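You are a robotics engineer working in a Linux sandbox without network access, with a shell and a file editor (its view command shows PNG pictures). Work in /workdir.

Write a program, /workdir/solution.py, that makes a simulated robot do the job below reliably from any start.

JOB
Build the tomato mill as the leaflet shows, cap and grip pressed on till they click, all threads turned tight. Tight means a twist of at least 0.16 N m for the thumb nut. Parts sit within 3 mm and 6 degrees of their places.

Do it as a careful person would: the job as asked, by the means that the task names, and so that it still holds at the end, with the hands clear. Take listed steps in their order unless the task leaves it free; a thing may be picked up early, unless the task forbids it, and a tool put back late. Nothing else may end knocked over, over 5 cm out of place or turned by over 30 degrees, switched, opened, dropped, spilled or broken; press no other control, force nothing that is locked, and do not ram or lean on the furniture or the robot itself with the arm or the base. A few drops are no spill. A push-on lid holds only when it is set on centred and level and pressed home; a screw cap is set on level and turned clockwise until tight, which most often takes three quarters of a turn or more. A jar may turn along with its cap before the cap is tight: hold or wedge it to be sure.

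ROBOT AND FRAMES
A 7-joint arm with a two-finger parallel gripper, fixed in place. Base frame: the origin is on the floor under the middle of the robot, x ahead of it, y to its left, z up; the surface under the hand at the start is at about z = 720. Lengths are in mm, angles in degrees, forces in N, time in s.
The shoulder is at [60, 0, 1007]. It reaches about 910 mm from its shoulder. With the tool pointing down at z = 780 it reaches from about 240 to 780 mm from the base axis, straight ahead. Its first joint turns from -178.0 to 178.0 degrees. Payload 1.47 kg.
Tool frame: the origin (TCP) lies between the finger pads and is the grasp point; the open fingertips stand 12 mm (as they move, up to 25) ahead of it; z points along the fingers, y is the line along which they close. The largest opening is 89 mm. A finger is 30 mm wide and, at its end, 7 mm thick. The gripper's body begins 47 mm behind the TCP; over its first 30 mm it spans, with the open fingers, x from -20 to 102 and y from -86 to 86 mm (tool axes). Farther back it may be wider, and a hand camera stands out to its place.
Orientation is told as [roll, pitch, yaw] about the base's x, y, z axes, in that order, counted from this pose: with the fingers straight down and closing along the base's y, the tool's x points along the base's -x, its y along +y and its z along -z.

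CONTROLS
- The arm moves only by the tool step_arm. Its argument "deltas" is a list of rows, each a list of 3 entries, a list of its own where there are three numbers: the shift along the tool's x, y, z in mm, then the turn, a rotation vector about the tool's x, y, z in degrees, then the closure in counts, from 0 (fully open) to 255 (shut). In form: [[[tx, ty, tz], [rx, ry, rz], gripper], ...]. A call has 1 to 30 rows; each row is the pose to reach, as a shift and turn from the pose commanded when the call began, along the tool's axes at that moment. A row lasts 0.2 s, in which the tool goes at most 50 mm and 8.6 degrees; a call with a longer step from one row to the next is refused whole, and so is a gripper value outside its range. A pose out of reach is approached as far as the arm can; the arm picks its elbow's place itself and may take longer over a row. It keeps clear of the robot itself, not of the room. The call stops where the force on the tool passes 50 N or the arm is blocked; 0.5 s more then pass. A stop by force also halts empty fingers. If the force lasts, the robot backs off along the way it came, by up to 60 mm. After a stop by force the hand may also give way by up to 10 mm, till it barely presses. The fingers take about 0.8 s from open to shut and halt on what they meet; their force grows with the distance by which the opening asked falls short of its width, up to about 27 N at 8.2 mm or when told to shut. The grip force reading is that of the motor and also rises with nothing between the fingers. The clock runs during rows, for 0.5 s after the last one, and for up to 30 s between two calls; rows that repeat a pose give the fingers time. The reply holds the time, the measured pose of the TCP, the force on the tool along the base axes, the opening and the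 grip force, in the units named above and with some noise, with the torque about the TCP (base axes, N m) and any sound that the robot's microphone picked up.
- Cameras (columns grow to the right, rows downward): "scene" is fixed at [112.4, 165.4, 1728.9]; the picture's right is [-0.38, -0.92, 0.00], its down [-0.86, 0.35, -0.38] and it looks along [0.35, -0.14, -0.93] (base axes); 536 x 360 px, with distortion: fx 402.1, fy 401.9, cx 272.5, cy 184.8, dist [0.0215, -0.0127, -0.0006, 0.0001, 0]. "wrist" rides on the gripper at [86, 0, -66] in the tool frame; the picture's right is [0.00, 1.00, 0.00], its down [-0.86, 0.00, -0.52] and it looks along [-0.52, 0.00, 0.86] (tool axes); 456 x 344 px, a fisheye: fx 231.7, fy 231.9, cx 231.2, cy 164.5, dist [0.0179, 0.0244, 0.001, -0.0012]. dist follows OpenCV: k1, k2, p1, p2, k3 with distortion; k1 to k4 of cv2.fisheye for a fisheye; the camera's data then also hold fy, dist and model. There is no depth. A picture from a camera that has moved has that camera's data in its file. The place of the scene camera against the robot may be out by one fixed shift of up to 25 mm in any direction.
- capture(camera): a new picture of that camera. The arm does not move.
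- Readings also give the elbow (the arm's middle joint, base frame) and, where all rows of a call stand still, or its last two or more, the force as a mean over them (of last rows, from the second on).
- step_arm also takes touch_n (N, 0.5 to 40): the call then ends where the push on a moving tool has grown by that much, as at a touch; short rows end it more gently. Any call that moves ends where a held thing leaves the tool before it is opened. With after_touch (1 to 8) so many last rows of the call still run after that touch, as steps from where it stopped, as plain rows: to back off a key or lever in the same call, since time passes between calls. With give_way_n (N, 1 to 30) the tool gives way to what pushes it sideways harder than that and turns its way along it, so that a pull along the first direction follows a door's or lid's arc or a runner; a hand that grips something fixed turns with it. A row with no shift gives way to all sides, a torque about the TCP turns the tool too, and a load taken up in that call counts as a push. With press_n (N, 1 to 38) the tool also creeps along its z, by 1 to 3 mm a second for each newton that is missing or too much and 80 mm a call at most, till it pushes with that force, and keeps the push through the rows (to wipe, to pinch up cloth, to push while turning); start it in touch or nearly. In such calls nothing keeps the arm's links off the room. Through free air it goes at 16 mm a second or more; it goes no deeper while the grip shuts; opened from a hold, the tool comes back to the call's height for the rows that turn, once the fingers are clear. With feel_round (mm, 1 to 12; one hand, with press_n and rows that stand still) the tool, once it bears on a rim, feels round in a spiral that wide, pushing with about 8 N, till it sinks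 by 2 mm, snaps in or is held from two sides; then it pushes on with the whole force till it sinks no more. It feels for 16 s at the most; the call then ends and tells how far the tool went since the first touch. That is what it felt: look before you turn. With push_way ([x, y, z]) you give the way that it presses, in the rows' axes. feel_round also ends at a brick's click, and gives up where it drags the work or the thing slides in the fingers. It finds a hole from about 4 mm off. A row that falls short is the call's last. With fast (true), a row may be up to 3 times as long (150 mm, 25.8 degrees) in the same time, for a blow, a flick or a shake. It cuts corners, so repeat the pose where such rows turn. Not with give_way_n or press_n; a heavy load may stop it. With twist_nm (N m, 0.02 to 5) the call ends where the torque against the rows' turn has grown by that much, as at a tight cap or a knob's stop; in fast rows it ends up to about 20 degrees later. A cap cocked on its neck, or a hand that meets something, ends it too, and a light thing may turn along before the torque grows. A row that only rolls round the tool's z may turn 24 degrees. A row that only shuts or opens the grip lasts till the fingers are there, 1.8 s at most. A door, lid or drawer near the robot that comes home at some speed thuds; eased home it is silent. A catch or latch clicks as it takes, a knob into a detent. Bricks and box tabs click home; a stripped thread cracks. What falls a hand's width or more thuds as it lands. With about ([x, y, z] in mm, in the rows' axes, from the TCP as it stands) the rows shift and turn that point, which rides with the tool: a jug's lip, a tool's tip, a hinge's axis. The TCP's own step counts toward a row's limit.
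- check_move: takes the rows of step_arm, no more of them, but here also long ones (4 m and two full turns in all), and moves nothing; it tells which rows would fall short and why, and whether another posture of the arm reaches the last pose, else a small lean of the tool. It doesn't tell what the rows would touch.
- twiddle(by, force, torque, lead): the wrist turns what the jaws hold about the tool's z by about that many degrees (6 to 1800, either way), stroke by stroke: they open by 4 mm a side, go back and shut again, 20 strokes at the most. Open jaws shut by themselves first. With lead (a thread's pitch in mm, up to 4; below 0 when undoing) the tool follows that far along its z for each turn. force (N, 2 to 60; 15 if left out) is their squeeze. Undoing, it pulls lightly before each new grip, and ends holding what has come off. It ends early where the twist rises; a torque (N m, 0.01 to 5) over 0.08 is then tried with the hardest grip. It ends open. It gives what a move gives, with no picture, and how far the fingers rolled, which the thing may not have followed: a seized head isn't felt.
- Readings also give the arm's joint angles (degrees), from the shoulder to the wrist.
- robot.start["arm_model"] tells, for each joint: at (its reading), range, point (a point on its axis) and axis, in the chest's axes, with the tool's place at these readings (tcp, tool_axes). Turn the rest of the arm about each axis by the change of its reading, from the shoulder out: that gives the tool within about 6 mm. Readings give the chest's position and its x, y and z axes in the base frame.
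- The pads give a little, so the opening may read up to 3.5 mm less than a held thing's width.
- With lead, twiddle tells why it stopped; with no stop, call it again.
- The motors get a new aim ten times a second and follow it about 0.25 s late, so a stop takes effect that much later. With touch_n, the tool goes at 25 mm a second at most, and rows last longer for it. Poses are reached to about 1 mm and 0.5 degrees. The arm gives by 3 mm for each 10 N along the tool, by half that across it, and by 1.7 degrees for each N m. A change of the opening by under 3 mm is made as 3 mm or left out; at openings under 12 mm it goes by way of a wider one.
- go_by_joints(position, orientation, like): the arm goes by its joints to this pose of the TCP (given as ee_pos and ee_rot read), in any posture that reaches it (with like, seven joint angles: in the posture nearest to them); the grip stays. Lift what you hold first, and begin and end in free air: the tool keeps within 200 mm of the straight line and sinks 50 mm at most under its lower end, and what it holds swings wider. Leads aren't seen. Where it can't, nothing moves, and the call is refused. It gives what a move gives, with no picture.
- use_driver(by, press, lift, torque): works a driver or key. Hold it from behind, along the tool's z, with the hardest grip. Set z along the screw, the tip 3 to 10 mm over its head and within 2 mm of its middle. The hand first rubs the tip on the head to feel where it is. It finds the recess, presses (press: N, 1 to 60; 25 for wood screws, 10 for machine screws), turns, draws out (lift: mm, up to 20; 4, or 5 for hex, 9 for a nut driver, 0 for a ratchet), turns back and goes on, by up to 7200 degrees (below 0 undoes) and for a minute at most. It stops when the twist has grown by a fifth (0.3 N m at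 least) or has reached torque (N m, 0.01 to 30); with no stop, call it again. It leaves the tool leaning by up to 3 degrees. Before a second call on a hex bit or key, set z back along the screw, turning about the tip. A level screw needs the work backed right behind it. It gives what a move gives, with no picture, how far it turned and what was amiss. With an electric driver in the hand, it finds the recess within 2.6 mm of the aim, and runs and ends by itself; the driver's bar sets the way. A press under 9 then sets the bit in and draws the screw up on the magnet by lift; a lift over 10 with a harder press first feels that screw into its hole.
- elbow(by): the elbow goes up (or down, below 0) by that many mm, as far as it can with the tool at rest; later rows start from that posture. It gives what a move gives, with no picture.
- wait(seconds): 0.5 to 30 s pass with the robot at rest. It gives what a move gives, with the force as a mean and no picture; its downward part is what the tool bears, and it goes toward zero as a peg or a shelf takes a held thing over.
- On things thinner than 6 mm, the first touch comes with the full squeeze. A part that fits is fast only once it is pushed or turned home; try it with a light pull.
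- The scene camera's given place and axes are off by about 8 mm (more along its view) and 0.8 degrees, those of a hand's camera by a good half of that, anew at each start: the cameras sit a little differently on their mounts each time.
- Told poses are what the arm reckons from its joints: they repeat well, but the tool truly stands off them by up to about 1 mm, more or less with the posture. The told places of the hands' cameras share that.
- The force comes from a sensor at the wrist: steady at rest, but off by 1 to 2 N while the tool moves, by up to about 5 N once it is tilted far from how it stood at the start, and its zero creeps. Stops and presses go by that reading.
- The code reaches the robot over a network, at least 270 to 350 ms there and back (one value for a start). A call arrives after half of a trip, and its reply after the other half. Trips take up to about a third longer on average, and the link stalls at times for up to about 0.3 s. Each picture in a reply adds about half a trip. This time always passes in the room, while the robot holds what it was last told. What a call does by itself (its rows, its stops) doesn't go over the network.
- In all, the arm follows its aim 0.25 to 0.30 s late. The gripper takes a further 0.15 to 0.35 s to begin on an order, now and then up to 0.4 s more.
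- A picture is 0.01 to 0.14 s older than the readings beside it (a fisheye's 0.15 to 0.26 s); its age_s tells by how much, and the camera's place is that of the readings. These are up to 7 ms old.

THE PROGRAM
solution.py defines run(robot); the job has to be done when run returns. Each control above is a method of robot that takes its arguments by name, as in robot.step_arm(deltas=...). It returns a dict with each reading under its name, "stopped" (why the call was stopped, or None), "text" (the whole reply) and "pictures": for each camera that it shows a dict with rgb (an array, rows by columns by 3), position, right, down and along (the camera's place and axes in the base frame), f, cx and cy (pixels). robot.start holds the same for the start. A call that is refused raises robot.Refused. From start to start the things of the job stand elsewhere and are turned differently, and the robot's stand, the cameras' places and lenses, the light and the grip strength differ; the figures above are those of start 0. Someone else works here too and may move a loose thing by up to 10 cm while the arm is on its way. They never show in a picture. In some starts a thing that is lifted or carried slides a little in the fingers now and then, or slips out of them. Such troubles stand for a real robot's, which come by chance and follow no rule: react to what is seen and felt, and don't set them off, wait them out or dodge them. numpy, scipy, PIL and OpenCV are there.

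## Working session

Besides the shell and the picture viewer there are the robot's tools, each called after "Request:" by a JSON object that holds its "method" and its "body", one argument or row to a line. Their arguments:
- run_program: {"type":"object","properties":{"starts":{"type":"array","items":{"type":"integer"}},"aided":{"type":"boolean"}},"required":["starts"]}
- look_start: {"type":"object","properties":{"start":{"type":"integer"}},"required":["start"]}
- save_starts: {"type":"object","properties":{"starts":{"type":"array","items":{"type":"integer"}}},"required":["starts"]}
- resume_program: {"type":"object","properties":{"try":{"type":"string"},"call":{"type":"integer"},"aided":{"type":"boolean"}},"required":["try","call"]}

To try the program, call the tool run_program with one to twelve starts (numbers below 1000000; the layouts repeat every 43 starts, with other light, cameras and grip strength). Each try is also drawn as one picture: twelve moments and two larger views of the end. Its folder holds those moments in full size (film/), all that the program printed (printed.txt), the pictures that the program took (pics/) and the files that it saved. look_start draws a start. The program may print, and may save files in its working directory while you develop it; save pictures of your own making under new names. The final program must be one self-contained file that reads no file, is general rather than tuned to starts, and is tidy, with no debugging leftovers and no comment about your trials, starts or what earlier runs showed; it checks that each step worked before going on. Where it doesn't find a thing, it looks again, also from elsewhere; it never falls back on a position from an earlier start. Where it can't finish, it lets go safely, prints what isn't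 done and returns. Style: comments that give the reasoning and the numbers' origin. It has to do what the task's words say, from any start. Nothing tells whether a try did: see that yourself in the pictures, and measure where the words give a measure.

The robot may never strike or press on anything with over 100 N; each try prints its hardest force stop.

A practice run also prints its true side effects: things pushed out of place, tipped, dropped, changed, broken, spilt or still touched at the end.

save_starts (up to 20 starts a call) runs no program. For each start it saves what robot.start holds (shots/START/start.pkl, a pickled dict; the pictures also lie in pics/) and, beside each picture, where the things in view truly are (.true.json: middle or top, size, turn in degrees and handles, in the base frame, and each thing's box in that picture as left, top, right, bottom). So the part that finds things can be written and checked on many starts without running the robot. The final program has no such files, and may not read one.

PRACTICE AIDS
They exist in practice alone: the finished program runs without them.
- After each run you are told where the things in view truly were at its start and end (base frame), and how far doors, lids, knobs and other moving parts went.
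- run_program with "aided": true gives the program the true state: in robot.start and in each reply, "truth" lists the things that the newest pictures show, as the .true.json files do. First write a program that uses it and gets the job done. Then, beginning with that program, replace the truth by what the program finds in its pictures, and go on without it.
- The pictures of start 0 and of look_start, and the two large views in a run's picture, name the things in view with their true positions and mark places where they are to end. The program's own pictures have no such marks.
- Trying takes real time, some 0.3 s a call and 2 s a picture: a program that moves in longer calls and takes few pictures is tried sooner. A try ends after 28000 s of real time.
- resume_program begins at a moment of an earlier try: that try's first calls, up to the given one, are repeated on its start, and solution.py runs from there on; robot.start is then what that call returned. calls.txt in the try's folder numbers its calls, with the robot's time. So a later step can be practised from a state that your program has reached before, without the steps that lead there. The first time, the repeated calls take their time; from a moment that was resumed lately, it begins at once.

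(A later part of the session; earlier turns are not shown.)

```bash
cd /workdir/dev; cat src/70_work.py
```

```text
# ---------------------------------------------------------------- moving and looking

class Worker:
    """The arm and its camera, with what they know of the table."""

    def __init__(self, robot):
        self.robot, self.arm = robot, Arm(robot)
        self.camera = Camera(robot.start['pictures']['wrist'], self.arm.pose)
        self.kinematics = self.arm.kinematics
        self.planner = Planner(self.kinematics)
        self.things, self.mill = [], []     # all that is known to stand on the table; those of it that are built in
        self.held = self.in_hand = None     # the part between the fingers; its pose in the tool frame
        self.mirages = []                   # what was taken for a part, but could not be seen or taken as one
        self.span = 0.0                     # the opening read when the fingers closed on it
        self.area = self.kinematics.shoulder + turn(Z * 30) @ (400 * X), 800    # all that the arm can reach

    def but(self, *things):
        return [t for t in self.things if t not in things]

    def loose(self, *kinds):
        return [t for t in self.but(*self.mill) if t.kind in (kinds or COUNT)]

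    def check(self, went):
        if not went:
            raise Trouble(f'a move was stopped ({self.arm.stopped})')

    def clear(self, tool, q, margin):
        """Are the hand, what it holds and the forearm clear of everything?"""
        if self.held:
            points, gap = (tool @ self.in_hand)(self.held.shape.skin(5)), margin + 2
            if points[:, 2].min() - TABLE < gap or any(t.distance(points, gap) < gap for t in self.things):
                return False
        return room(tool, self.arm.width, self.things) >= margin and self.kinematics.clear(q, self.things)

    def straight(self, a, b, q, solve):
        """Is the straight way from a to b within reach and clear? q are joints near it."""
        for share in np.linspace(0, 1, int(max(norm(b.p - a.p) / 12, twist(a, b) / 6)) + 2)[1:]:
            tool = between(a, b, share)
            q = solve(tool, q)
            if q is None or not self.clear(tool, q, -1.0):
                return False
        return True

    def raised(self, tool, height, posture=None):
        """The pose lifted to this height, and drawn in or out as far as reach demands.

        With it come its joints, in the usual posture unless another is given.
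        """
        tool = tool.shifted(Z * max(height - tool.p[2], 0))
        for _ in range(25):
            q = self.kinematics.inverse(tool) if posture is None else self.kinematics.solve(tool, posture)
            if q is not None and (posture is None or q[3] > min(22, posture[3] - 3)):
                return tool, q
            out = (tool.p - self.kinematics.shoulder) * [1, 1, 0]
            tool = tool.shifted(unit(out) * (-15 if norm(out) > 450 else 15))
        return tool, None

    def rise(self, height, **options):
        self.check(self.arm.line(self.raised(self.arm.aim, height, self.arm.q)[0], **options))

    def go(self, goal):
        """Through free air to the goal: up as far as needed, over by the joints, and down.

        Rows let the elbow wander off to the side; this brings the arm back to the usual posture.
        """
        arm, kinematics = self.arm, self.kinematics
        floor = min(arm.aim.p[2], goal.p[2]) - 50       # lower down there may be things that are not known yet
        for height in (0, 800, 840, 880, 920, 960, 1000, 1040, 1080, 1120, 1200):
            (a, first), (b, last) = self.raised(arm.aim, height, arm.q), self.raised(goal, height)
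            if first is None or last is None:
                continue
            way = ((kinematics.forward(q)[0], q) for q in kinematics.way(first, last))
            if (all(tool.p[2] > floor and self.clear(tool, q, 7.0) for tool, q in way)
                    and self.straight(arm.aim, a, first, kinematics.solve) and self.straight(b, goal, last, kinematics.inverse)):
                break
        else:
            raise Trouble('no clear way')
        if norm(a.p - arm.aim.p) > 1:
            self.check(arm.line(a))
        # Pieces of up to 60 degrees keep the joints' own way close to the one that was checked.
        pieces = int(np.abs((last - arm.q) * [1, 1, 1, 1, 1, 1, 0.4]).max() / 60) + 1
        for q in np.linspace(arm.q, last, pieces + 1)[1:-1]:
            self.check(arm.by_joints(kinematics.forward(q)[0], q))
        self.check(arm.by_joints(b, last))
        if norm(goal.p - b.p) > 1:
            self.check(arm.line(goal))
        if norm(goal.p - arm.pose.p) > 4:
            raise Trouble('the arm fell short')

    def withdraw(self):
        """After trouble: back out of whatever the hand is in. A part that has slipped out is lost for now."""
        arm = self.arm
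        arm.wait(0.5)
        if self.held and arm.width < max(self.span - 4.5, 1):
            self.held = None
        for _ in range(8):
            if self.clear(arm.aim, arm.q, 7):
                break
            arm.line(arm.aim.shifted(Z * 20) if self.held else backed(arm.aim, 20), 2.5, touch_n=12)

    def look(self):
        view = View(self.camera, self.robot.capture(camera='wrist')['pictures']['wrist']['rgb'], self.arm.pose, self.arm.width)
        if self.held:
            view.load = [Thing(self.held.kind, view.tool @ self.in_hand)]
        return view

    def look_from(self, tools):
        """A picture from each of these poses, beginning at the nearer end."""
        turns = [np.abs(self.kinematics.inverse(tool) - self.arm.q).max() for tool in (tools[0], tools[-1])]
        views = []
        for tool in tools[::-1] if turns[1] < turns[0] else tools:
            self.go(tool)
            views.append(self.look())
        return views

    def look_at(self, thing, count=2):
        distance = 55 + 0.7 * thing.shape.radius
        return self.look_from(self.planner.viewpoints(self.camera, thing, distance, self.but(thing), count))

    def sweep(self, radius, height):
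        """Five looks down on the table from an arc round the shoulder; the hand leans out of the picture."""
        tools = []
        for azimuth in np.linspace(-40, 100, 5):
            outward = turn(Z * azimuth)
            tool = Pose(R=outward @ turn(-Y * 33) @ turn(Z * 180) @ DOWN)
            eye = self.kinematics.shoulder * [1, 1, 0] + outward[:, 0] * radius + Z * height
            tool, q = self.raised(tool.shifted(eye - tool(self.camera.mount.p)), 0)
            if q is not None and self.clear(tool, q, 10):
                tools.append(tool)
        return self.look_from(tools) if tools else []

    def survey(self):
        """Find the stand, calibrate the camera on it, and find everything else."""
        self.rise(1060)
        mount = self.camera.mount
        for arc in ARCS[:1] * 2 + ARCS[2:]:
            views = self.sweep(*arc)
            self.camera.balance(views)
            for stand, _ in identify('stand', views, [], *self.area)[:1]:
                self.things = [stand]
                close = self.look_at(stand, 3)
                stand.pose = upright([*stand.pose.p[:2], TABLE], stand.pose.yaw)
                fit([[stand]], close + nearest(views, stand, 2), [], LEVEL, (20, 14, 10, 7, 5, 3, 2, 1.5, 1.5), calibrate=True)
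                if min(agreement(stand, [view], []) for view in close) > SURE:
                    self.stand, self.mill = stand, [stand]
                    self.see_furniture(views + close)
                    return self.take_stock(views + close)
                self.camera.mount = mount
        raise Trouble('the stand is not to be found')

    def see_furniture(self, views):
        """The two boards, and the leaflet, which stands behind the work and faces the one who does it."""
        for _ in range(2):
            self.things += [board for board, _ in identify('board', views, self.things, *self.area)[:1]]
        board = self.things[-1].pose
        ahead = board.R[:, 1] * np.sign(board.R[:, 1] @ self.stand.middle)
        middle, facing = np.mean([t.middle for t in self.things], axis=0), round(heading(ahead)) - 90
        for leaflet, _ in identify('leaflet', views, self.things, middle + 400 * ahead, 350, range(facing - 12, facing + 13, 4))[:1]:
            leaflet.pose = leaflet.pose.shifted(-12 * ahead)     # to spare, as it is seen only from afar
            self.things.append(leaflet)

    def take_stock(self, views):
        """Forget loose parts that these pictures do not bear out, and add those that are missing."""
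        for thing in self.loose():
            if agreement(thing, nearest(views, thing, 2), self.things) < 0.1:
                self.things.remove(thing)
        for kind, count in COUNT.items():
            for _ in range(count - sum(t.kind == kind for t in self.things + [self.held] if t)):
                found = [thing for thing, score in identify(kind, views, self.things, *self.area) if score > 0.15 and not any(
                    m.kind == kind and norm(m.middle - thing.middle) < 10 + m.shape.radius / 2 for m in self.mirages)]
                self.things += found[:1]

    def disown(self, thing):
        self.things.remove(thing)
        self.mirages.append(thing)

    def find(self, kind):
        """A loose part of this kind, seen from close by just now, with those pictures."""
        for arc in [None] + ARCS + ARCS[:1]:
            if arc:
                self.take_stock(self.sweep(*arc))
            for thing in sorted(self.loose(kind), key=lambda t: t.pose.tilt):
                try:
                    if views := self.locate(thing):
                        return thing, views
                except Trouble:
                    self.withdraw()
                self.disown(thing)
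        self.mirages.clear()    # as nothing else is there, they are worth another look
        raise Trouble(f'the {kind} is not to be found')

    def locate(self, thing):
        """Two close looks tell how a loose part lies; None if it is not there, nor moved to a place nearby."""
        for _ in range(3):
            views, others = self.look_at(thing), self.but(thing)
            best, score = settle(thing, views, others, 3)
            if score > SURE and min(agreement(best, [view], others) for view in views) > SURE / 2:
                thing.pose = best.pose
                self.rest(thing, views)
                self.see_neighbours(thing, views)
                return views
            found = identify(thing.kind, views[-1:], others, thing.middle, 130)
            if not found or found[0][1] < SURE:
                return None
            thing.pose = found[0][0].pose
        return None

    def see_neighbours(self, thing, views):
        """The fingers have to get in between the part and those next to it."""
        for other in self.loose():
            if other is not thing and other.distance(thing.pose(thing.shape.skin(8))) < 45:
                best, score = settle(other, views, self.but(other), 2)
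                if score > SURE:
                    other.pose = best.pose
                    self.rest(other, views)

    def rest(self, thing, views):
        """Put right what edges tell badly: which end is which, and whether the part stands quite upright."""
        others = self.but(thing)
        if thing.pose.axis[2] < 0 if thing.kind in REVERSIBLE else thing.kind in ('cap', 'grip') and wrong_end(thing, views):
            thing.turn_over()
            fit([[thing]], views, others, FREE, (3, 2, 1.5))
        before, score = thing.pose, agreement(thing, views, others)
        if before.tilt < (20 if thing.kind == 'crank' else 6):
            thing.pose = before.turned(swing(before.axis, Z), thing.middle)
            fit([[thing]], views, others, (5, 5, 5, 0.01, 0.01, 5), (3, 2, 1.5))
            if agreement(thing, views, others) < score - 0.06:
                thing.pose = before

    def resting(self, thing):
        """The thing's pose with its height taken from what it lies on, which is surer than pictures."""
        afloat = float_height(thing, self.things)
        return thing.pose.shifted(-Z * afloat * (abs(afloat) < 5))


# Radius and height of the camera's arcs: over the work, over the far side, and over the near side.
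ARCS = [(470, 1150), (640, 1100), (300, 1100)]
SURE = 0.3      # from close by a real part agrees by 0.4 to 0.85, something like it by 0.25 at most
```

```bash
cd /workdir/dev; cat src/75_hands.py src/60_grasp.py
```

```text
# ---------------------------------------------------------------- taking and setting down

class Handler(Worker):
    """Takes parts up, keeps an eye on them in the hand, and sets them down."""

    def take(self, thing, views, plan):
        arm, planned = self.arm, self.resting(thing)
        self.planner.failed.append(plan.pick)
        arm.jaws(plan.opening)
        self.go(backed(plan.pick, STAND_OFF))
        view = self.look()
        fit([[thing]], views + [view], self.things, (3, 3, 3, 0.01, 0.01, 0.01 if thing.kind in SMALL else 3), (4, 2, 1.5))
        if agreement(thing, [view], self.things) < SURE / 2:
            self.planner.failed.pop()
            raise Trouble(f'the {thing.kind} has been moved')
        self.grasp(thing, self.resting(thing) @ planned.inverse() @ plan.pick, plan)
        self.planner.failed.pop()
        if thing.kind == 'paddle' and planned.tilt < 3:     # it stood on a peg, which is as grey as the board
            self.things.append(Thing('peg', planned))
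        self.check(arm.line(arm.aim.shifted(Z * LIFT), 10))

    def grasp(self, thing, pick, plan):
        arm = self.arm
        if norm(backed(pick, STAND_OFF).p - arm.aim.p) > 10 or twist(pick, arm.aim) > 10:
            arm.jaws(plan.opening)
            self.go(backed(pick, STAND_OFF))
        self.check(arm.line(backed(pick, 30)))
        if not arm.line(pick, 2.5, touch_n=5) and norm(arm.pose.p - pick.p) > 2.5:
            raise Trouble(f'the fingers met something on their way to the {thing.kind}')
        arm.jaws(0)
        if not max(plan.hold.width - 4.5, 1) < arm.width < plan.hold.width + 3:
            arm.jaws(plan.opening)
            raise Trouble(f'the fingers did not close on the {thing.kind}')
        # The pads centre the part between them; a round wall they centre along their width too.
        missed = arm.pose.local(pick.p) * [thing.kind not in ('bowl', 'hopper'), 0, 1]
        self.held, self.in_hand, self.span = thing, plan.hold.tool.inverse().shifted(missed), arm.width
        self.things.remove(thing)

    def check_grip(self):
        if self.held and self.arm.width < max(self.span - 4.5, 1):
            kind, self.held = self.held.kind, None
            raise Trouble(f'the {kind} has slipped out')

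    def see_in_hand(self):
        """A picture, which also tells how the part sits between the fingers now.

        One picture cannot tell nearer from higher. Unless the part has clearly slid, its place
        across the pads is known better from how it was taken, and only its height is put right.
        """
        self.check_grip()
        view = self.look()
        (seen,), view.load = view.load, []
        closing, pinch = view.tool.R[:, 1], view.tool(Z * 15)
        axes = np.array([unit(np.cross(closing, Z)), unit(closing * [1, 1, 0]), Z]).T

        def tried(spread, drop=0, pitch=0):
            one = Thing(seen.kind, seen.pose.turned(turn(closing * pitch), pinch).shifted(-Z * drop))
            fit([[one]], [view], self.things, spread, (8, 6, 4, 3, 2, 1.5), axes, pinch)
            return edge_agreement(one, [view], self.things), one

        sag = 0.02 if seen.kind in SMALL + ('sieve',) else 1.5    # only a large part shows a small lean
        firm = tried((0.05, 2, 3, sag, sag, 0.02))
        slid = max((tried((4, 2, 6, sag, 15, 0.02), drop, pitch) for drop in (0, 7) for pitch in (0, -12, 12, -30, 30)),
                   key=lambda pair: pair[0])
        score, seen = slid if slid[0] > firm[0] + 0.12 else firm
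        if score < SURE / 2:
            raise Trouble(f'the {seen.kind} is not to be made out in the hand')
        self.in_hand, view.load = view.tool.inverse() @ seen.pose, [seen]
        return view

    def let_go(self):
        """Open the fingers and draw them back; the part is then one of the things on the table."""
        arm, thing = self.arm, self.held
        thing.pose, self.held = arm.pose @ self.in_hand, None
        self.things.append(thing)
        arm.jaws(max(self.span + 9, 14))
        self.check(arm.line(backed(arm.aim, 20), 5))
        self.check(arm.line(backed(arm.aim, STAND_OFF - 20)))

    def free_place(self, thing):
        """The best free place on a board for a part: near it, in easy reach and away from the edges."""
        def cost(place):
            free = min(t.distance(place[None] + 15 * Z, 200) for t in self.but(thing, *boards)) - thing.shape.radius
            far = abs(norm((place - self.kinematics.shoulder)[:2]) - 480)
            return 8 * max(45 - free, 0) + max(110 - free, 0) + max(far - 90, 0) + norm(place - thing.middle) / 8

        boards = [t for t in self.things if t.kind == 'board']
        if not boards:
            raise Trouble('no board to put things on')
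        return min((board.pose((x, y, 10)) for board in boards for x in range(-75, 76, 25) for y in range(-100, 101, 25)), key=cost)

    def ways_to_put(self, thing, place):
        """Sets of poses for a part at this place, each with the tilt at which it comes to rest; the most useful first.

        Where the fingers are in the way, it may drop a little or be left to tip: from 25 degrees
        (15 for the two slender parts) it falls upright, from 105 degrees on its side.
        """
        tips = 15 if thing.kind in ('grip', 'bush') else 25
        ways = [(0, 0, 0), (0, 0, 4), (0, tips, 0), (0, tips, 4), (90, 90, 0), (90, 90, 4), (90, 105, 0), (90, 105, 4), (180, 180, 0)]
        for rest, tilt, gap in ways[:9 if thing.kind in SMALL else 6 if thing.kind == 'crank' else 2]:
            leans = [turn((X if thing.kind == 'crank' else Y) * a) for a in {tilt, -tilt % 360}]
            yield rest, [rested(thing.kind, turn(Z * yaw) @ lean, place, BOARD + gap).pose
                         for lean in leans for yaw in range(0, 360, 20)]

    def set_down(self, goal):
        """Set the part in the hand on a board; by touch alone if it is not to be made out."""
        tool = goal @ self.in_hand.inverse()
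        self.go(tool.shifted(Z * HOVER))
        self.check_grip()
        with contextlib.suppress(Trouble):
            self.see_in_hand()
        if twist(goal @ self.in_hand.inverse(), tool) > 3:
            raise Trouble(f'the {self.held.kind} has turned in the hand')
        self.arm.line((goal @ self.in_hand.inverse()).shifted(-Z * 1.5), 1.2, touch_n=3)
        self.let_go()

    def put_aside(self):
        """Get rid of the part in the hand, however it sits there: upright if that can be done, at worst as it hangs."""
        place = self.free_place(self.held)
        hanging = [[rested(self.held.kind, turn(Z * yaw) @ DOWN @ self.in_hand.R, place, BOARD + gap).pose
                    for yaw in range(0, 360, 30)] for gap in (0, 5, 12)]
        for goals in [goals for _, goals in self.ways_to_put(self.held, place)] + hanging:
            if goal := self.planner.best(self.in_hand.inverse(), self.span, self.span + 8, goals, HOVER, self.things, 0):
                return self.set_down(goal)
        raise Trouble(f'no place for the {self.held.kind}')

    def rearrange(self, thing, views):
        """Move a part that cannot be taken as needed to a free place, as near upright as can be. Could it be moved?"""
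        placed, place = Thing(thing.kind, self.resting(thing)), self.free_place(thing)
        for tilt, goals in self.ways_to_put(thing, place):
            gain = placed.pose.tilt - tilt
            if gain > 10 or gain > -12 and norm(place - thing.middle) > 40:
                for starts in (alike(thing.kind, placed.pose), roughly(placed)):
                    if plan := self.planner.plan(holds(thing.kind), thing.kind, starts, goals, HOVER, self.but(thing)):
                        self.take(thing, views, plan)
                        self.set_down(plan.goal)
                        return True
        return False


HOVER = 28.0    # a part waits this far above where it first touches, so that the camera sees both


# ---------------------------------------------------------------- grasps

class Hold(NamedTuple):
    tool: Pose      # the TCP in the part's frame
    width: float    # of the part between the pads
    lean: float     # of the fingers against the part's axis
    cost: float


def sites(kind):
    """Where the pads may meet a part, each as (frame, width, half height of the contact).

    The frame's y is the line of closing and its z runs down the contact.
    """
    def across(width, bottom, top, x=0.0, spin=0):
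        return Pose((x, 0, (bottom + top) / 2), turn(Z * spin) @ DOWN), width, (top - bottom) / 2

    def wall(radius, z, slope, spins):
        frames = [Pose((0, radius, z), turn(-X * slope) @ DOWN @ turn(Z * flip)) for flip in (0, 180)]
        return [(upright((0, 0, 0), spin) @ frame, 5, 10) for spin in spins for frame in frames]

    return {'bowl': wall(53.8, 41, 11, [0]), 'hopper': wall(64.6, 46, 17.3, [0, -20, 20, -40, 40]),
            'sieve': [across(12, 5, 22.5)], 'paddle': [across(10, 72, 101, 0, a) for a in range(0, 360, 15)],
            'weight': [across(40, 0, 16)], 'sleeve': [across(20, 0, 20)], 'bush': [across(26, 10, 20)],
            'bar': [across(30, 0, 10, x) for x in (0, -30, 30)], 'nut': [across(28, 4, 15)],
            'crank': [across(20, 0, 12.4, 0, a) for a in (0, 180)] + [across(78, 0, 8.2, 29, a) for a in (90, 270)],
            'cap': [across(19, 0, 12.8)], 'grip': [across(22, 10, 35)]}[kind]


@functools.cache
def holds(kind):
    """Ways to hold a part, the best first: fingers along its axis, much of it between the pads, and centred."""
    found = []
    leans = range(-180, 180, 15) if kind in SMALL + ('crank',) else range(-45, 46, 15)
    for (frame, width, half), lean, side, depth in itertools.product(
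            sites(kind), leans, (0, -6, 6, -11, 11), (-2, 0.5, 3, 5.5, 8, 11, 15)):
        R = turn(Y * lean)      # the contact's middle lies `depth` behind the fingertips and `side` off their middle
        contact = np.outer(np.linspace(-half, half, 21), Z) @ R + (side, 0, -depth)
        covered = 2 * half * np.mean((np.abs(contact[:, 0]) <= 14) & (contact[:, 2] <= -0.5))
        if covered >= 4.5:
            tool = frame @ Pose(R @ (-side, 0, depth - tip_reach(width)), R)
            cost = abs(lean) / 15 + 12 / covered + abs(side) / 15 + abs(frame.p[0]) / 20 + abs(depth - half) / 20
            found.append(Hold(tool, width, lean, cost + (kind == 'hopper') * abs(frame.p[0]) / 40))
    return sorted(found, key=lambda hold: hold.cost)


def alike(kind, pose):
    """All the poses in which the part looks and fits the same."""
    spins = np.arange(0, 360, PERIOD.get(kind, 15))
    if kind in SMALL:       # one of these keeps the line of closing level, however the part leans
        spins = np.arange(0, 360, 15) + heading(pose.R[2])
    poses = [pose @ upright((0, 0, 0), a) for a in spins]
    return poses + [p @ Pose().turned(turn(X * 180), SHAPES[kind].middle) for p in poses if kind in REVERSIBLE]


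def roughly(thing):
    """Poses up to 16 degrees nearer upright than the part's own: closing pads pull it straight by that much."""
    tips = [turn(unit(np.cross(thing.pose.axis, Z)) * a) for a in (8, 16) if a < thing.pose.tilt + 3]
    return [pose for R in tips for pose in alike(thing.kind, thing.pose.turned(R, thing.middle))]


TOUCHING = -1.5     # with this much to spare the fingertips just touch


def room(tool, width, things, tips_only=False):
    """The hand's spare distance from the table and from these things, up to 10 mm; below 0 is too close.

    It needs 1.5 mm at the fingertips and more farther back, where errors of angle count too.
    """
    local = hand_points(round(width))
    if tips_only:
        local = local[local[:, 2] > tip_reach(width) - 1]
    points, needed = tool(local), 1.5 + 0.04 * np.maximum(norm(local[:, ::2]) - 30, 0)
    spare = min((points[:, 2] - TABLE - needed).min(), 10.0)
    for thing in things:
        if spare >= TOUCHING and norm(thing.middle - tool.p) < thing.shape.radius + (70 if tips_only else 310):
            inner = thing.pose.local(points)
            near = (np.abs(inner - thing.shape.middle) < thing.shape.box.half + 22).all(1)
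            spare = (thing.shape.distance(inner[near]) - needed[near]).min(initial=spare)
    return spare


def backed(tool, distance):
    return tool.shifted(-tool.axis * distance)


class Plan(NamedTuple):
    hold: Hold
    pick: Pose      # the tool as it takes the part
    opening: float
    goal: Pose      # the part where it is set down


STAND_OFF = 50.0    # from this far back the hand has its last look before it takes a part
LIFT = 45.0         # a part goes straight up this far, past its neighbours


class Planner:
    """Finds poses of the hand that the arm can reach and in which it touches nothing it should not."""

    def __init__(self, kinematics):
        self.kinematics = kinematics
        self.failed = []    # poses of the tool that were of no use

    def ease(self, tools, things):
        """How comfortably the arm reaches all these poses, from 0 down; None if it does not."""
        q, ease = None, 0.0
        for tool in tools:
            q = self.kinematics.inverse(tool, q)
            if q is None or abs(q[6]) > 160 or not self.kinematics.clear(q, things, 78):
                return None
            # Least comfortable: the elbow nearly straight, the wrist straight or much twisted, the hand rolled far.
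            ease = min(ease, -max(50 - q[3], 0) / 10 - max(25 - abs(q[5]), 0) / 8 - abs(q[4]) / 60 - abs(q[6]) / 120)
        return ease

    def promising(self, tool, width, things, least):
        """A quick test: the fingers point within 65 degrees of down, their tips are free, and it has not failed before."""
        return (tool.axis[2] < -0.42 and not any(norm(tool.p - f.p) < 12 and twist(tool, f) < 25 for f in self.failed)
                and room(tool, width, things, True) >= least)

    def rate(self, tool, width, opening, rise, things, least):
        """How good a place this is to take or leave a part that goes `rise` mm straight up.

        None if it is out of reach, or if the hand has less than `least` to spare there.
        """
        if not self.promising(tool, width, things, least) or (spare := room(tool, opening, things)) < least:
            return None
        ease = self.ease([tool, tool.shifted(Z * rise), backed(tool, STAND_OFF)], things)
        if ease is None:
            return None
        way = [(backed(tool, d), opening) for d in (10, 22, 35, STAND_OFF)]
        way += [(tool.shifted(Z * h), width) for h in np.linspace(0, rise, 4)]
        for pose, gap in way:
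            if (spare := min(spare, room(pose, gap, things))) < least:
                return None
        return ease + min(spare, 6) / 3

    def best(self, tool, width, opening, poses, rise, things, least):
        """The best of these poses for a part that is held by `tool`, or None."""
        rated = [(self.rate(pose @ tool, width, opening, rise, things, least), pose) for pose in poses]
        return max((pair for pair in rated if pair[0] is not None), key=lambda pair: pair[0], default=(0, None))[1]

    def plan(self, choice, kind, starts, goals, rise, others):
        """The best of these holds with which the part can be taken at a start and set down at a goal; or None."""
        alone, hopeless = Thing(kind, Pose(Z * 2 * TABLE)), set()
        ranked = sorted((hold.cost + extra, k, least) for k, hold in enumerate(choice) for least, extra in ((1.2, 0), (0, 0.6)))
        for _, k, least in ranked:      # a hold that leaves next to no room counts as a worse one
            hold = choice[k]
            if k in hopeless or not (any(self.promising(start @ hold.tool, hold.width, others, 0) for start in starts) and any(
                    room(goal @ hold.tool, hold.width, others) >= 0 for goal in goals[::len(goals) // 9 + 1])):
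                hopeless.add(k)
                continue
            for opening in np.minimum(max(hold.width, 10) + np.array([15, 8]), WIDEST):
                if all(room(backed(alone.pose @ hold.tool, d), opening, [alone]) > -0.5 for d in (0, 15, 30)):
                    start = self.best(hold.tool, hold.width, opening, starts, LIFT, others, least)
                    if start:
                        goal = self.best(hold.tool, hold.width, hold.width + 8, goals, rise, others, least)
                        if goal:
                            return Plan(hold, start @ hold.tool, opening, goal)
                        break
        return None

    def viewpoints(self, camera, thing, distance, others, count):
        """Poses from which the camera sees the thing from close by, from sides well apart."""
        outward, options = turn(Z * heading(thing.middle - self.kinematics.shoulder)), []
        screens = [t for t in others if t.kind != 'board']
        for farther, lean in itertools.product((0, 40, 80, 130), (0, 15, 30, -15, 42)):
            found = []
            for roll in range(30, 331, 30):
                tool = backed(Pose(thing.middle, outward @ turn(-Y * lean) @ turn(Z * roll) @ DOWN), distance + farther)
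                if room(tool, WIDEST, others + [thing]) >= 10 and self.ease([tool], others) is not None:
                    eye, points = (tool @ camera.mount).p, thing.pose(thing.shape.coat)
                    hidden = [t.shape.blocks(t.pose.local(points), t.pose.local(eye), -0.5) for t in screens]
                    found.append((roll, tool, np.any(hidden, axis=0).mean()))
            for chosen in itertools.combinations(found, count):
                rolls, tools, hidden = zip(*chosen)
                if (np.diff(rolls) >= 60).all():    # best: little hidden, close, upright and 120 degrees apart
                    spread = norm(180 + 60 * np.arange(1 - count, count, 2) - rolls)
                    options.append((max(hidden) + farther / 400 + abs(lean) / 300 + spread / 600, tools))
            if options and min(cost for cost, _ in options) < 0.3 + farther / 150:
                break
        if not options:
            raise Trouble(f'no place from which to see the {thing.kind}')
        return list(min(options, key=lambda option: option[0])[1])
```

```bash
cd /workdir/dev; cat src/80_build.py
```

```text
# ---------------------------------------------------------------- the leaflet's steps

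class Step(NamedTuple):
    kind: str
    on: str             # the part that guides it
    height: float       # of its origin over the table; the grip's over the crank's
    entry: float        # this far above its place it first meets its guide
    aside: float = 0    # from the guide's axis
    proud: float = 0    # it stays this far above its place till it is turned or pressed home


STEPS = [Step('bowl', 'stand', 12.5, 5), Step('hopper', 'stand', 67.4, 60), Step('sieve', 'hopper', 71, 12),
         Step('paddle', 'sieve', 74.5, 20), Step('weight', 'paddle', 108.3, 91),
         Step('sleeve', 'stand', 133, 44, -POST), Step('sleeve', 'stand', 133, 44, POST),
         Step('bar', 'stand', 153, 45), Step('bush', 'paddle', 154.2, 45),
         Step('nut', 'stand', 163, 14, -POST, 8), Step('nut', 'stand', 163, 14, POST, 8),
         Step('crank', 'paddle', 176.5, 23), Step('cap', 'paddle', 190.3, 10, 0, 2), Step('grip', 'crank', 9.2, 24, 60, 3)]
CRANK, CAP, GRIP = STEPS[-3:]
# The guides hold a part to about 1 mm and the pictures show it to about 2; one that is caught on its guide is 8 mm off or more.
SEATED = 3.5
CLICKS = 'snap', 'click'


class Builder(Handler):
    """Puts the parts in their places."""

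    astray = False      # the mill was not seen where it was thought to be

    def built(self, kind):
        return next(thing for thing in self.mill if thing.kind == kind)

    def goals(self, step):
        """The poses in which the part may end. The leaflet has the paddle's gap, and so the crank, under the bar."""
        guide = self.built(step.on).pose
        period = {'paddle': 180, 'hopper': 180, 'bar': 180, 'crank': 360}.get(step.kind, 15)
        if step.kind == 'grip':     # the crank droops on its square, and its pin with it
            place = guide @ Pose((step.aside, 0, step.height))
        else:
            place = upright([*guide(X * step.aside)[:2], self.stand.pose.p[2] + step.height],
                            (guide if step.kind == 'crank' else self.stand.pose).yaw)
        return [place @ upright((0, 0, 0), a) for a in range(0, 360, period)]

    def goal_near(self, step, pose):
        return min(self.goals(step), key=lambda goal: twist(goal, pose))

    def fit_holds(self, kind):
        """A nut is turned about the tool's axis. Else a leaning hand is less exact: only the weight needs it, to pass the shaft."""
        lean = {'nut': 0, 'weight': 45}.get(kind, 30)
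        return [hold for hold in holds(kind) if abs(hold.lean) <= lean and (lean or norm(hold.tool.p[:2]) < 0.1)]

    def fetch(self, step):
        """Get the part into the hand, held so that it can go on the mill; gives the pose that it is to have there."""
        for _ in range(5):
            thing, views = self.find(step.kind)
            placed = Thing(thing.kind, self.resting(thing))
            for starts in [alike(thing.kind, placed.pose)] + [roughly(placed)] * (thing.kind not in SMALL):
                plan = self.planner.plan(self.fit_holds(step.kind), step.kind, starts, self.goals(step),
                                         step.entry + HOVER, self.but(thing))
                if plan:
                    self.take(thing, views, plan)
                    return plan.goal
            if not self.rearrange(thing, views):
                near = [t for t in self.loose() if t is not thing and t.distance(thing.middle[None]) < 60]
                near.sort(key=lambda t: t.distance(thing.middle[None]))
                if not any((views := self.locate(other)) and self.rearrange(other, views) for other in near):
                    self.planner.failed.clear()
                    self.disown(thing)
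                    break
        raise Trouble(f'no way to take the {step.kind}')

    def see_mill(self, views):
        """Bring the mill as a whole onto the pictures. It is taken to be where it was, unless they clearly say otherwise."""
        before, fits = [thing.pose for thing in self.mill], []
        for spread, reaches in (((0.15, 0.15, 0.08, 0.001, 0.001, 0.1), (3, 2, 1.5)),
                                ((5, 5, 0.08, 0.001, 0.001, 3), (12, 9, 6, 4, 3, 2, 1.5))):
            fit([self.mill], views, self.things, spread, reaches)
            fits.append((max(agreement(thing, views[-1:], self.things) for thing in self.mill[:3]), [t.pose for t in self.mill]))
            if fits[0][0] > 2 * SURE:
                break
        score, poses = fits[-1] if fits[-1][0] > fits[0][0] + 0.1 else fits[0]
        for thing, pose in zip(self.mill, poses if score > SURE else before):
            thing.pose = pose
        if score <= SURE:
            self.astray = True
            raise Trouble('the mill is not where it was')

    def find_mill(self):
        """Look for the mill from above, within the 10 cm by which someone may have moved it."""
        for arc in ARCS:
            found = identify('stand', self.sweep(*arc), self.but(*self.mill), self.stand.middle, 130)
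            for pose in [stand.pose for stand, _ in found[:1]] + [self.stand.pose]:
                pose = min(alike('stand', pose), key=lambda one: twist(one, self.stand.pose))
                move = pose @ self.stand.pose.inverse()
                for thing in self.mill:
                    thing.pose = move @ thing.pose
                views = self.look_at(self.stand, 3)
                fit([self.mill], views, self.things, LEVEL, (14, 10, 7, 5, 3, 2, 1.5))
                if agreement(self.stand, views, self.things) > SURE:
                    self.astray = False
                    return
        raise Trouble('the mill is not to be found')

    def see_guide(self, step, views):
        """Sieve, paddle and crank have some play in the mill."""
        guide = self.built(step.on)
        if step.on in ('sieve', 'paddle', 'crank'):
            spread = (0.3, 0.3, 0.05, 0.1, 2 if step.on == 'crank' else 0.1, 4)
            fit([[guide]], views, self.things, spread, (5, 3, 2, 1.5), guide.pose.R, guide.pose.p)

    def aim(self, step, goal):
        """Look at part and mill from two sides and wait over the place; gives the part's goal as seen from there."""
        high, views = max(step.entry + HOVER, TABLE + 200 - goal.p[2]), []     # the posts end 177 mm over the table
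        aside = [(goal @ self.in_hand.inverse()).turned(turn(Z * a), goal.p).shifted(Z * high) for a in (70, -70, 45, -45, 0)]
        aside = [(ease - k // 2, tool) for k, tool in enumerate(aside) if (ease := self.planner.ease([tool], self.things)) is not None
                 and self.clear(tool, self.kinematics.inverse(tool), 7)]
        for _, tool in sorted(aside, key=lambda pair: -pair[0])[:1]:
            self.go(tool)
            views.append(self.see_in_hand())
            self.see_mill(views)
        for _ in range(3):
            for goals in ([self.goal_near(step, goal)], self.goals(step)):
                goal = self.planner.best(self.in_hand.inverse(), self.span, self.span + 6, goals, step.entry, self.things, TOUCHING)
                if goal:
                    break
            if goal is None or step.kind == 'nut' and (self.in_hand.tilt < 177 or norm(self.in_hand.p[:2]) > 2):
                break
            tool = goal @ self.in_hand.inverse()
            self.go(tool.shifted(goal.axis * (step.entry + HOVER)))
            views = views[:1] + [self.see_in_hand()]
            self.see_mill(views)
            self.see_guide(step, views)
            goal = self.goal_near(step, goal)
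            seen = goal @ self.in_hand.inverse()
            if norm(seen.p - tool.p) < 3 and twist(seen, tool) < 2.5:
                return goal
        raise Trouble(f'the {step.kind} sits badly in the hand')

    def lower(self, step, goal):
        """Let the part down over its guide; True if it gets as far as it can go without force."""
        arm, seat, up = self.arm, goal @ self.in_hand.inverse(), goal.axis
        self.check(arm.line(seat.shifted(up * (step.entry + 5))))
        heights = [np.inf] * 2
        while True:
            arm.sink(seat, up)
            self.check_grip()
            heights.append((arm.pose.p - seat.p) @ up)
            if heights[-1] < step.proud + SEATED:
                return True
            if heights[-1] > heights[-3] - 4:       # two goes at it have brought nothing
                break
            arm.press(8, 2, up, feel_round=3)
        self.check(arm.line(arm.aim.shifted(up * (step.entry + HOVER - heights[-1])), 2.5, touch_n=12))
        return False

    def tap(self, step, goal):
        """Like `lower`, for the grip. A push of 8 N on the crank's pin would lever the cap off, and feeling round would
        drag the crank along. So the grip is tried lightly, at places that spiral out like a sunflower's seeds to 3 mm.
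        """
        arm, up = self.arm, goal.axis
        for k in range(15):
            seat = (goal @ self.in_hand.inverse()).shifted(goal.R @ turn(Z * 137.5 * k) @ X * 0.8 * np.sqrt(k))
            self.check(arm.line(seat.shifted(up * (step.entry + 4)), 10))
            if arm.line(seat.shifted(up * (step.entry - 8)), 0.7, touch_n=2.5, give_way_n=1.5):
                arm.line(arm.aim.shifted(-up * (step.entry - 10)), 0.8, touch_n=2.5, give_way_n=1.5)
                return True     # once let go, it slides down the rest of the pin
            self.check_grip()
            self.check(arm.line(arm.aim.shifted(up * (step.entry + 4 - (arm.aim.p - seat.p) @ up))))
        return False

    def insert(self, step, goal):
        """Put the part in the hand on the mill and let go of it; True if it needs nothing more."""
        for _ in range(3):
            goal = self.aim(step, goal)
            if (self.tap if step is GRIP else self.lower)(step, goal):
                home = self.screw() if step.kind == 'nut' else not step.proud
                self.let_go()
                return home
        raise Trouble(f'the {step.kind} does not go on')

    def screw(self):
        """Some 6.5 turns of the 1.25 mm thread, up to half as much again as the twist that counts as tight."""
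        with contextlib.suppress(self.robot.Refused):
            for _ in range(6):
                if not self.arm.read(self.robot.twiddle(by=1440, force=15, torque=0.24, lead=1.25)):
                    return 'torque asked' in self.arm.stopped
        return False

    def tighten(self, nut):
        """Take hold again of a nut that is on its post; True if it gets tight."""
        self.regrip(nut, self.fit_holds('nut'))
        tight = self.screw()
        self.let_go()
        return tight

    def regrip(self, thing, choice, swing=0):
        """Take hold of a part on the mill, so that the hand can go this far round the mill's axis with it."""
        others, hub = self.but(thing), self.built('paddle').pose.p
        for hold in choice:
            places = [pose for pose in alike(thing.kind, thing.pose) if self.planner.ease(
                [(pose @ hold.tool).turned(turn(Z * a), hub) for a in (0, swing / 2, swing)], others) is not None]
            if place := self.planner.best(hold.tool, hold.width, hold.width + 15, places, 0, others, 0):
                return self.grasp(thing, place @ hold.tool, Plan(hold, place @ hold.tool, hold.width + 15, place))
        raise Trouble(f'no way to take the {thing.kind} again')

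    def press(self, thing):
        """Push cap or grip with the shut fingertips, harder and harder; True if it clicks."""
        arm, up, others = self.arm, thing.pose.axis, self.but(thing)
        hold = Pose(Z * (2 * thing.shape.middle[2] + tip_reach(0)), DOWN)
        place = self.planner.best(hold, 0, 0, alike(thing.kind, thing.pose), 0, others, 0)
        if not place:
            raise Trouble(f'no way to press the {thing.kind}')
        top = place @ hold
        arm.jaws(0)
        self.go(top.shifted(up * 15))
        arm.line(top.shifted(-up * 4), 1.2, touch_n=2)
        for force in (10, 14, 18, 24, 30):
            arm.press(force, 8, up)
            if clicked := arm.hears(*CLICKS):
                break
        arm.press(1.5, 10, up)      # to ease off: the arm has given by a good 10 mm
        self.check(arm.line(top.shifted(up * 30), 5))
        return clicked

    def swing(self, grip, angle):
        """Take the grip and turn the crank by it. Once let go, the crank falls back by its 4 degrees of play on the square."""
        arm, hub, play = self.arm, self.built('paddle').pose.p, np.copysign(4, angle)
        self.regrip(grip, self.fit_holds('grip'), angle + play)
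        start = arm.aim
        arm.step([start.turned(turn(Z * a), hub) for a in np.linspace(0, angle + play, 30)], touch_n=10)
        self.check_grip()
        gone = turn_of(arm.pose.R @ start.R.T)[2] - play
        self.let_go()
        for thing in (self.built('paddle'), self.built('crank')):
            thing.pose = thing.pose.turned(turn(Z * gone), hub)
        grip.pose = self.goal_near(GRIP, grip.pose)

    def pinch(self, grip):
        """Squeeze grip and crank together between the fingers; True if it clicks.

        A push from above would tip the crank, which then levers the cap off. To leave room for
        a finger under it, the crank is swung off the bar.
        """
        arm, crank, options = self.arm, self.built('crank'), []
        level, others = upright(self.goals(CRANK)[0].p, crank.pose.yaw), self.but(crank, grip)
        for angle, way, side in itertools.product((0, 45, -45, 65, -65, 90, -90), range(75, 286, 15), (90, -90)):
            # Crank and grip are 48 mm high together; the fingertips go 9 mm past their middle.
            tool = level @ backed(Pose((60, 0, 24.5), turn(Z * way) @ turn(Y * 90) @ turn(Z * side)), tip_reach(48) - 9)
            way_in = [backed(tool, d).turned(turn(Z * angle), level.p) for d in (0, 20, STAND_OFF)]
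            if min(room(pose, 64, others) for pose in way_in) > 3 and (ease := self.planner.ease(way_in, others)) is not None:
                options.append((ease - abs(angle) / 100, angle, crank.pose.inverse() @ tool))
        if not options:
            return False
        _, angle, hold = max(options, key=lambda option: option[0])
        if angle:
            self.swing(grip, angle)
        tool = crank.pose @ hold
        arm.jaws(64)
        self.go(backed(tool, STAND_OFF))
        self.check(arm.line(tool, 2.5, touch_n=4))
        arm.jaws(0)
        arm.wait(1)
        arm.jaws(64)
        self.check(arm.line(backed(tool, STAND_OFF), 5))
        self.rise(1020)
        return arm.hears(*CLICKS)

    def mend_cap(self):
        """Press the cap again if it was heard to pop off. It may have snapped back by itself: then it does not click."""
        if 'pop' in self.arm.sounds:
            self.arm.hears(*CLICKS)
            self.press(self.built('cap'))
            self.arm.hears('pop')

    def fasten(self, thing):
        """Turn or press home a part that is on its guide; True if that was felt or heard."""
        if thing.kind == 'nut':
            return self.tighten(thing)
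        if thing.kind == 'grip':
            self.mend_cap()
        return thing.kind == 'grip' and self.pinch(thing) or self.press(thing)

    def inspect(self, step, thing):
        """How high over its place is the part? None if it is not on its guide: then it is loose again, or lost."""
        thing.pose = self.goal_near(step, thing.pose)
        self.things = self.but(thing) + [thing]     # even one that slipped out may have dropped onto its guide
        self.arm.jaws(WIDEST)
        views = self.look_at(thing)
        self.see_mill(views)
        if step.kind == 'grip':
            self.see_guide(step, views)
        goal, fits = self.goal_near(step, thing.pose), []
        spread = (2, 2, 2, 0.02, 3 if step.kind == 'crank' else 0.02, 0.02 if step.kind in SMALL else 4)
        for height in np.arange(0, step.proud + 1, 4):
            thing.pose = goal @ Pose(Z * height)
            fit([[thing]], views, self.things, spread, (6, 4, 3, 2, 1.5), goal.R, goal.p)
            fits.append((agreement(thing, views, self.things), thing.pose))
        score, thing.pose = max(fits, key=lambda pair: pair[0])
        off = goal.local(thing.pose.p)
        if score > SURE and norm(off[:2]) < SEATED and -SEATED < off[2] < step.proud + SEATED:
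            return off[2]
        best, score = settle(thing, views, self.things, 3)
        thing.pose = best.pose
        if score < SURE:
            self.things.remove(thing)
        return None

    def do(self, step):
        """One step of the leaflet, tried till the pictures show it done."""
        thing, goes, home, trouble = None, 0, False, None
        self.planner.failed.clear()
        self.mirages.clear()
        self.arm.sounds = ''
        for _ in range(14):
            try:
                if self.held and goes != 1:     # a hold is worth a second go, not a third
                    thing = None
                    self.put_aside()
                if self.astray:
                    self.find_mill()
                if thing is None:
                    goes = 0
                    goal, thing = self.fetch(step), self.held
                if self.held:
                    goes, home = goes + 1, not step.proud
                    home = self.insert(step, self.goal_near(step, goal))
                height = self.inspect(step, thing)
                if height is None:
                    thing, trouble = None, f'the {step.kind} does not stay in its place'
                elif home and height < SEATED:
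                    return self.mill.append(thing)
                else:
                    trouble = f'the {step.kind} does not go home'
                    home = self.fasten(thing)
            except (Trouble, self.robot.Refused) as error:
                trouble = error
                self.withdraw()
        raise Trouble(trouble)

    def finish(self):
        """Leave the crank along the bar, as the leaflet shows it, and the cap fast."""
        crank, grip, trouble = self.built('crank'), self.built('grip'), 'the crank does not stay along the bar'
        for _ in range(6):
            try:
                self.mend_cap()
                if abs(off := wrap(crank.pose.yaw - self.stand.pose.yaw, 180)) < 2.5:
                    return
                self.swing(grip, -off)
                if self.inspect(GRIP, grip) is None:
                    raise Trouble('the grip is not in its place')
            except (Trouble, self.robot.Refused) as error:
                trouble = error
                if self.held:
                    self.let_go()
                self.withdraw()
        raise Trouble(trouble)

    def leave(self):
        """Set down what is still in the hand, if need be right where it is, and take the hand up and away from the mill."""
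        with contextlib.suppress(Trouble, self.robot.Refused):
            self.withdraw()
            if self.held:
                self.put_aside()
        with contextlib.suppress(Trouble, self.robot.Refused):
            if self.held:
                self.arm.line(self.arm.aim.shifted(Z * (TABLE - self.arm.aim.p[2])), 2.5, touch_n=3)
                self.let_go()
            self.rise(1040, touch_n=10)


def run(robot):
    builder = Builder(robot)
    try:
        builder.survey()
        for step in STEPS:
            builder.do(step)
        builder.finish()
        print('The mill is built.')
    except (Trouble, robot.Refused) as trouble:
        left = [step.kind for step in STEPS[max(len(builder.mill) - 1, 0):]]
        print(f'Not finished: {trouble}. Still to be fitted: {", ".join(left) or "nothing"}.')
    builder.leave()
```

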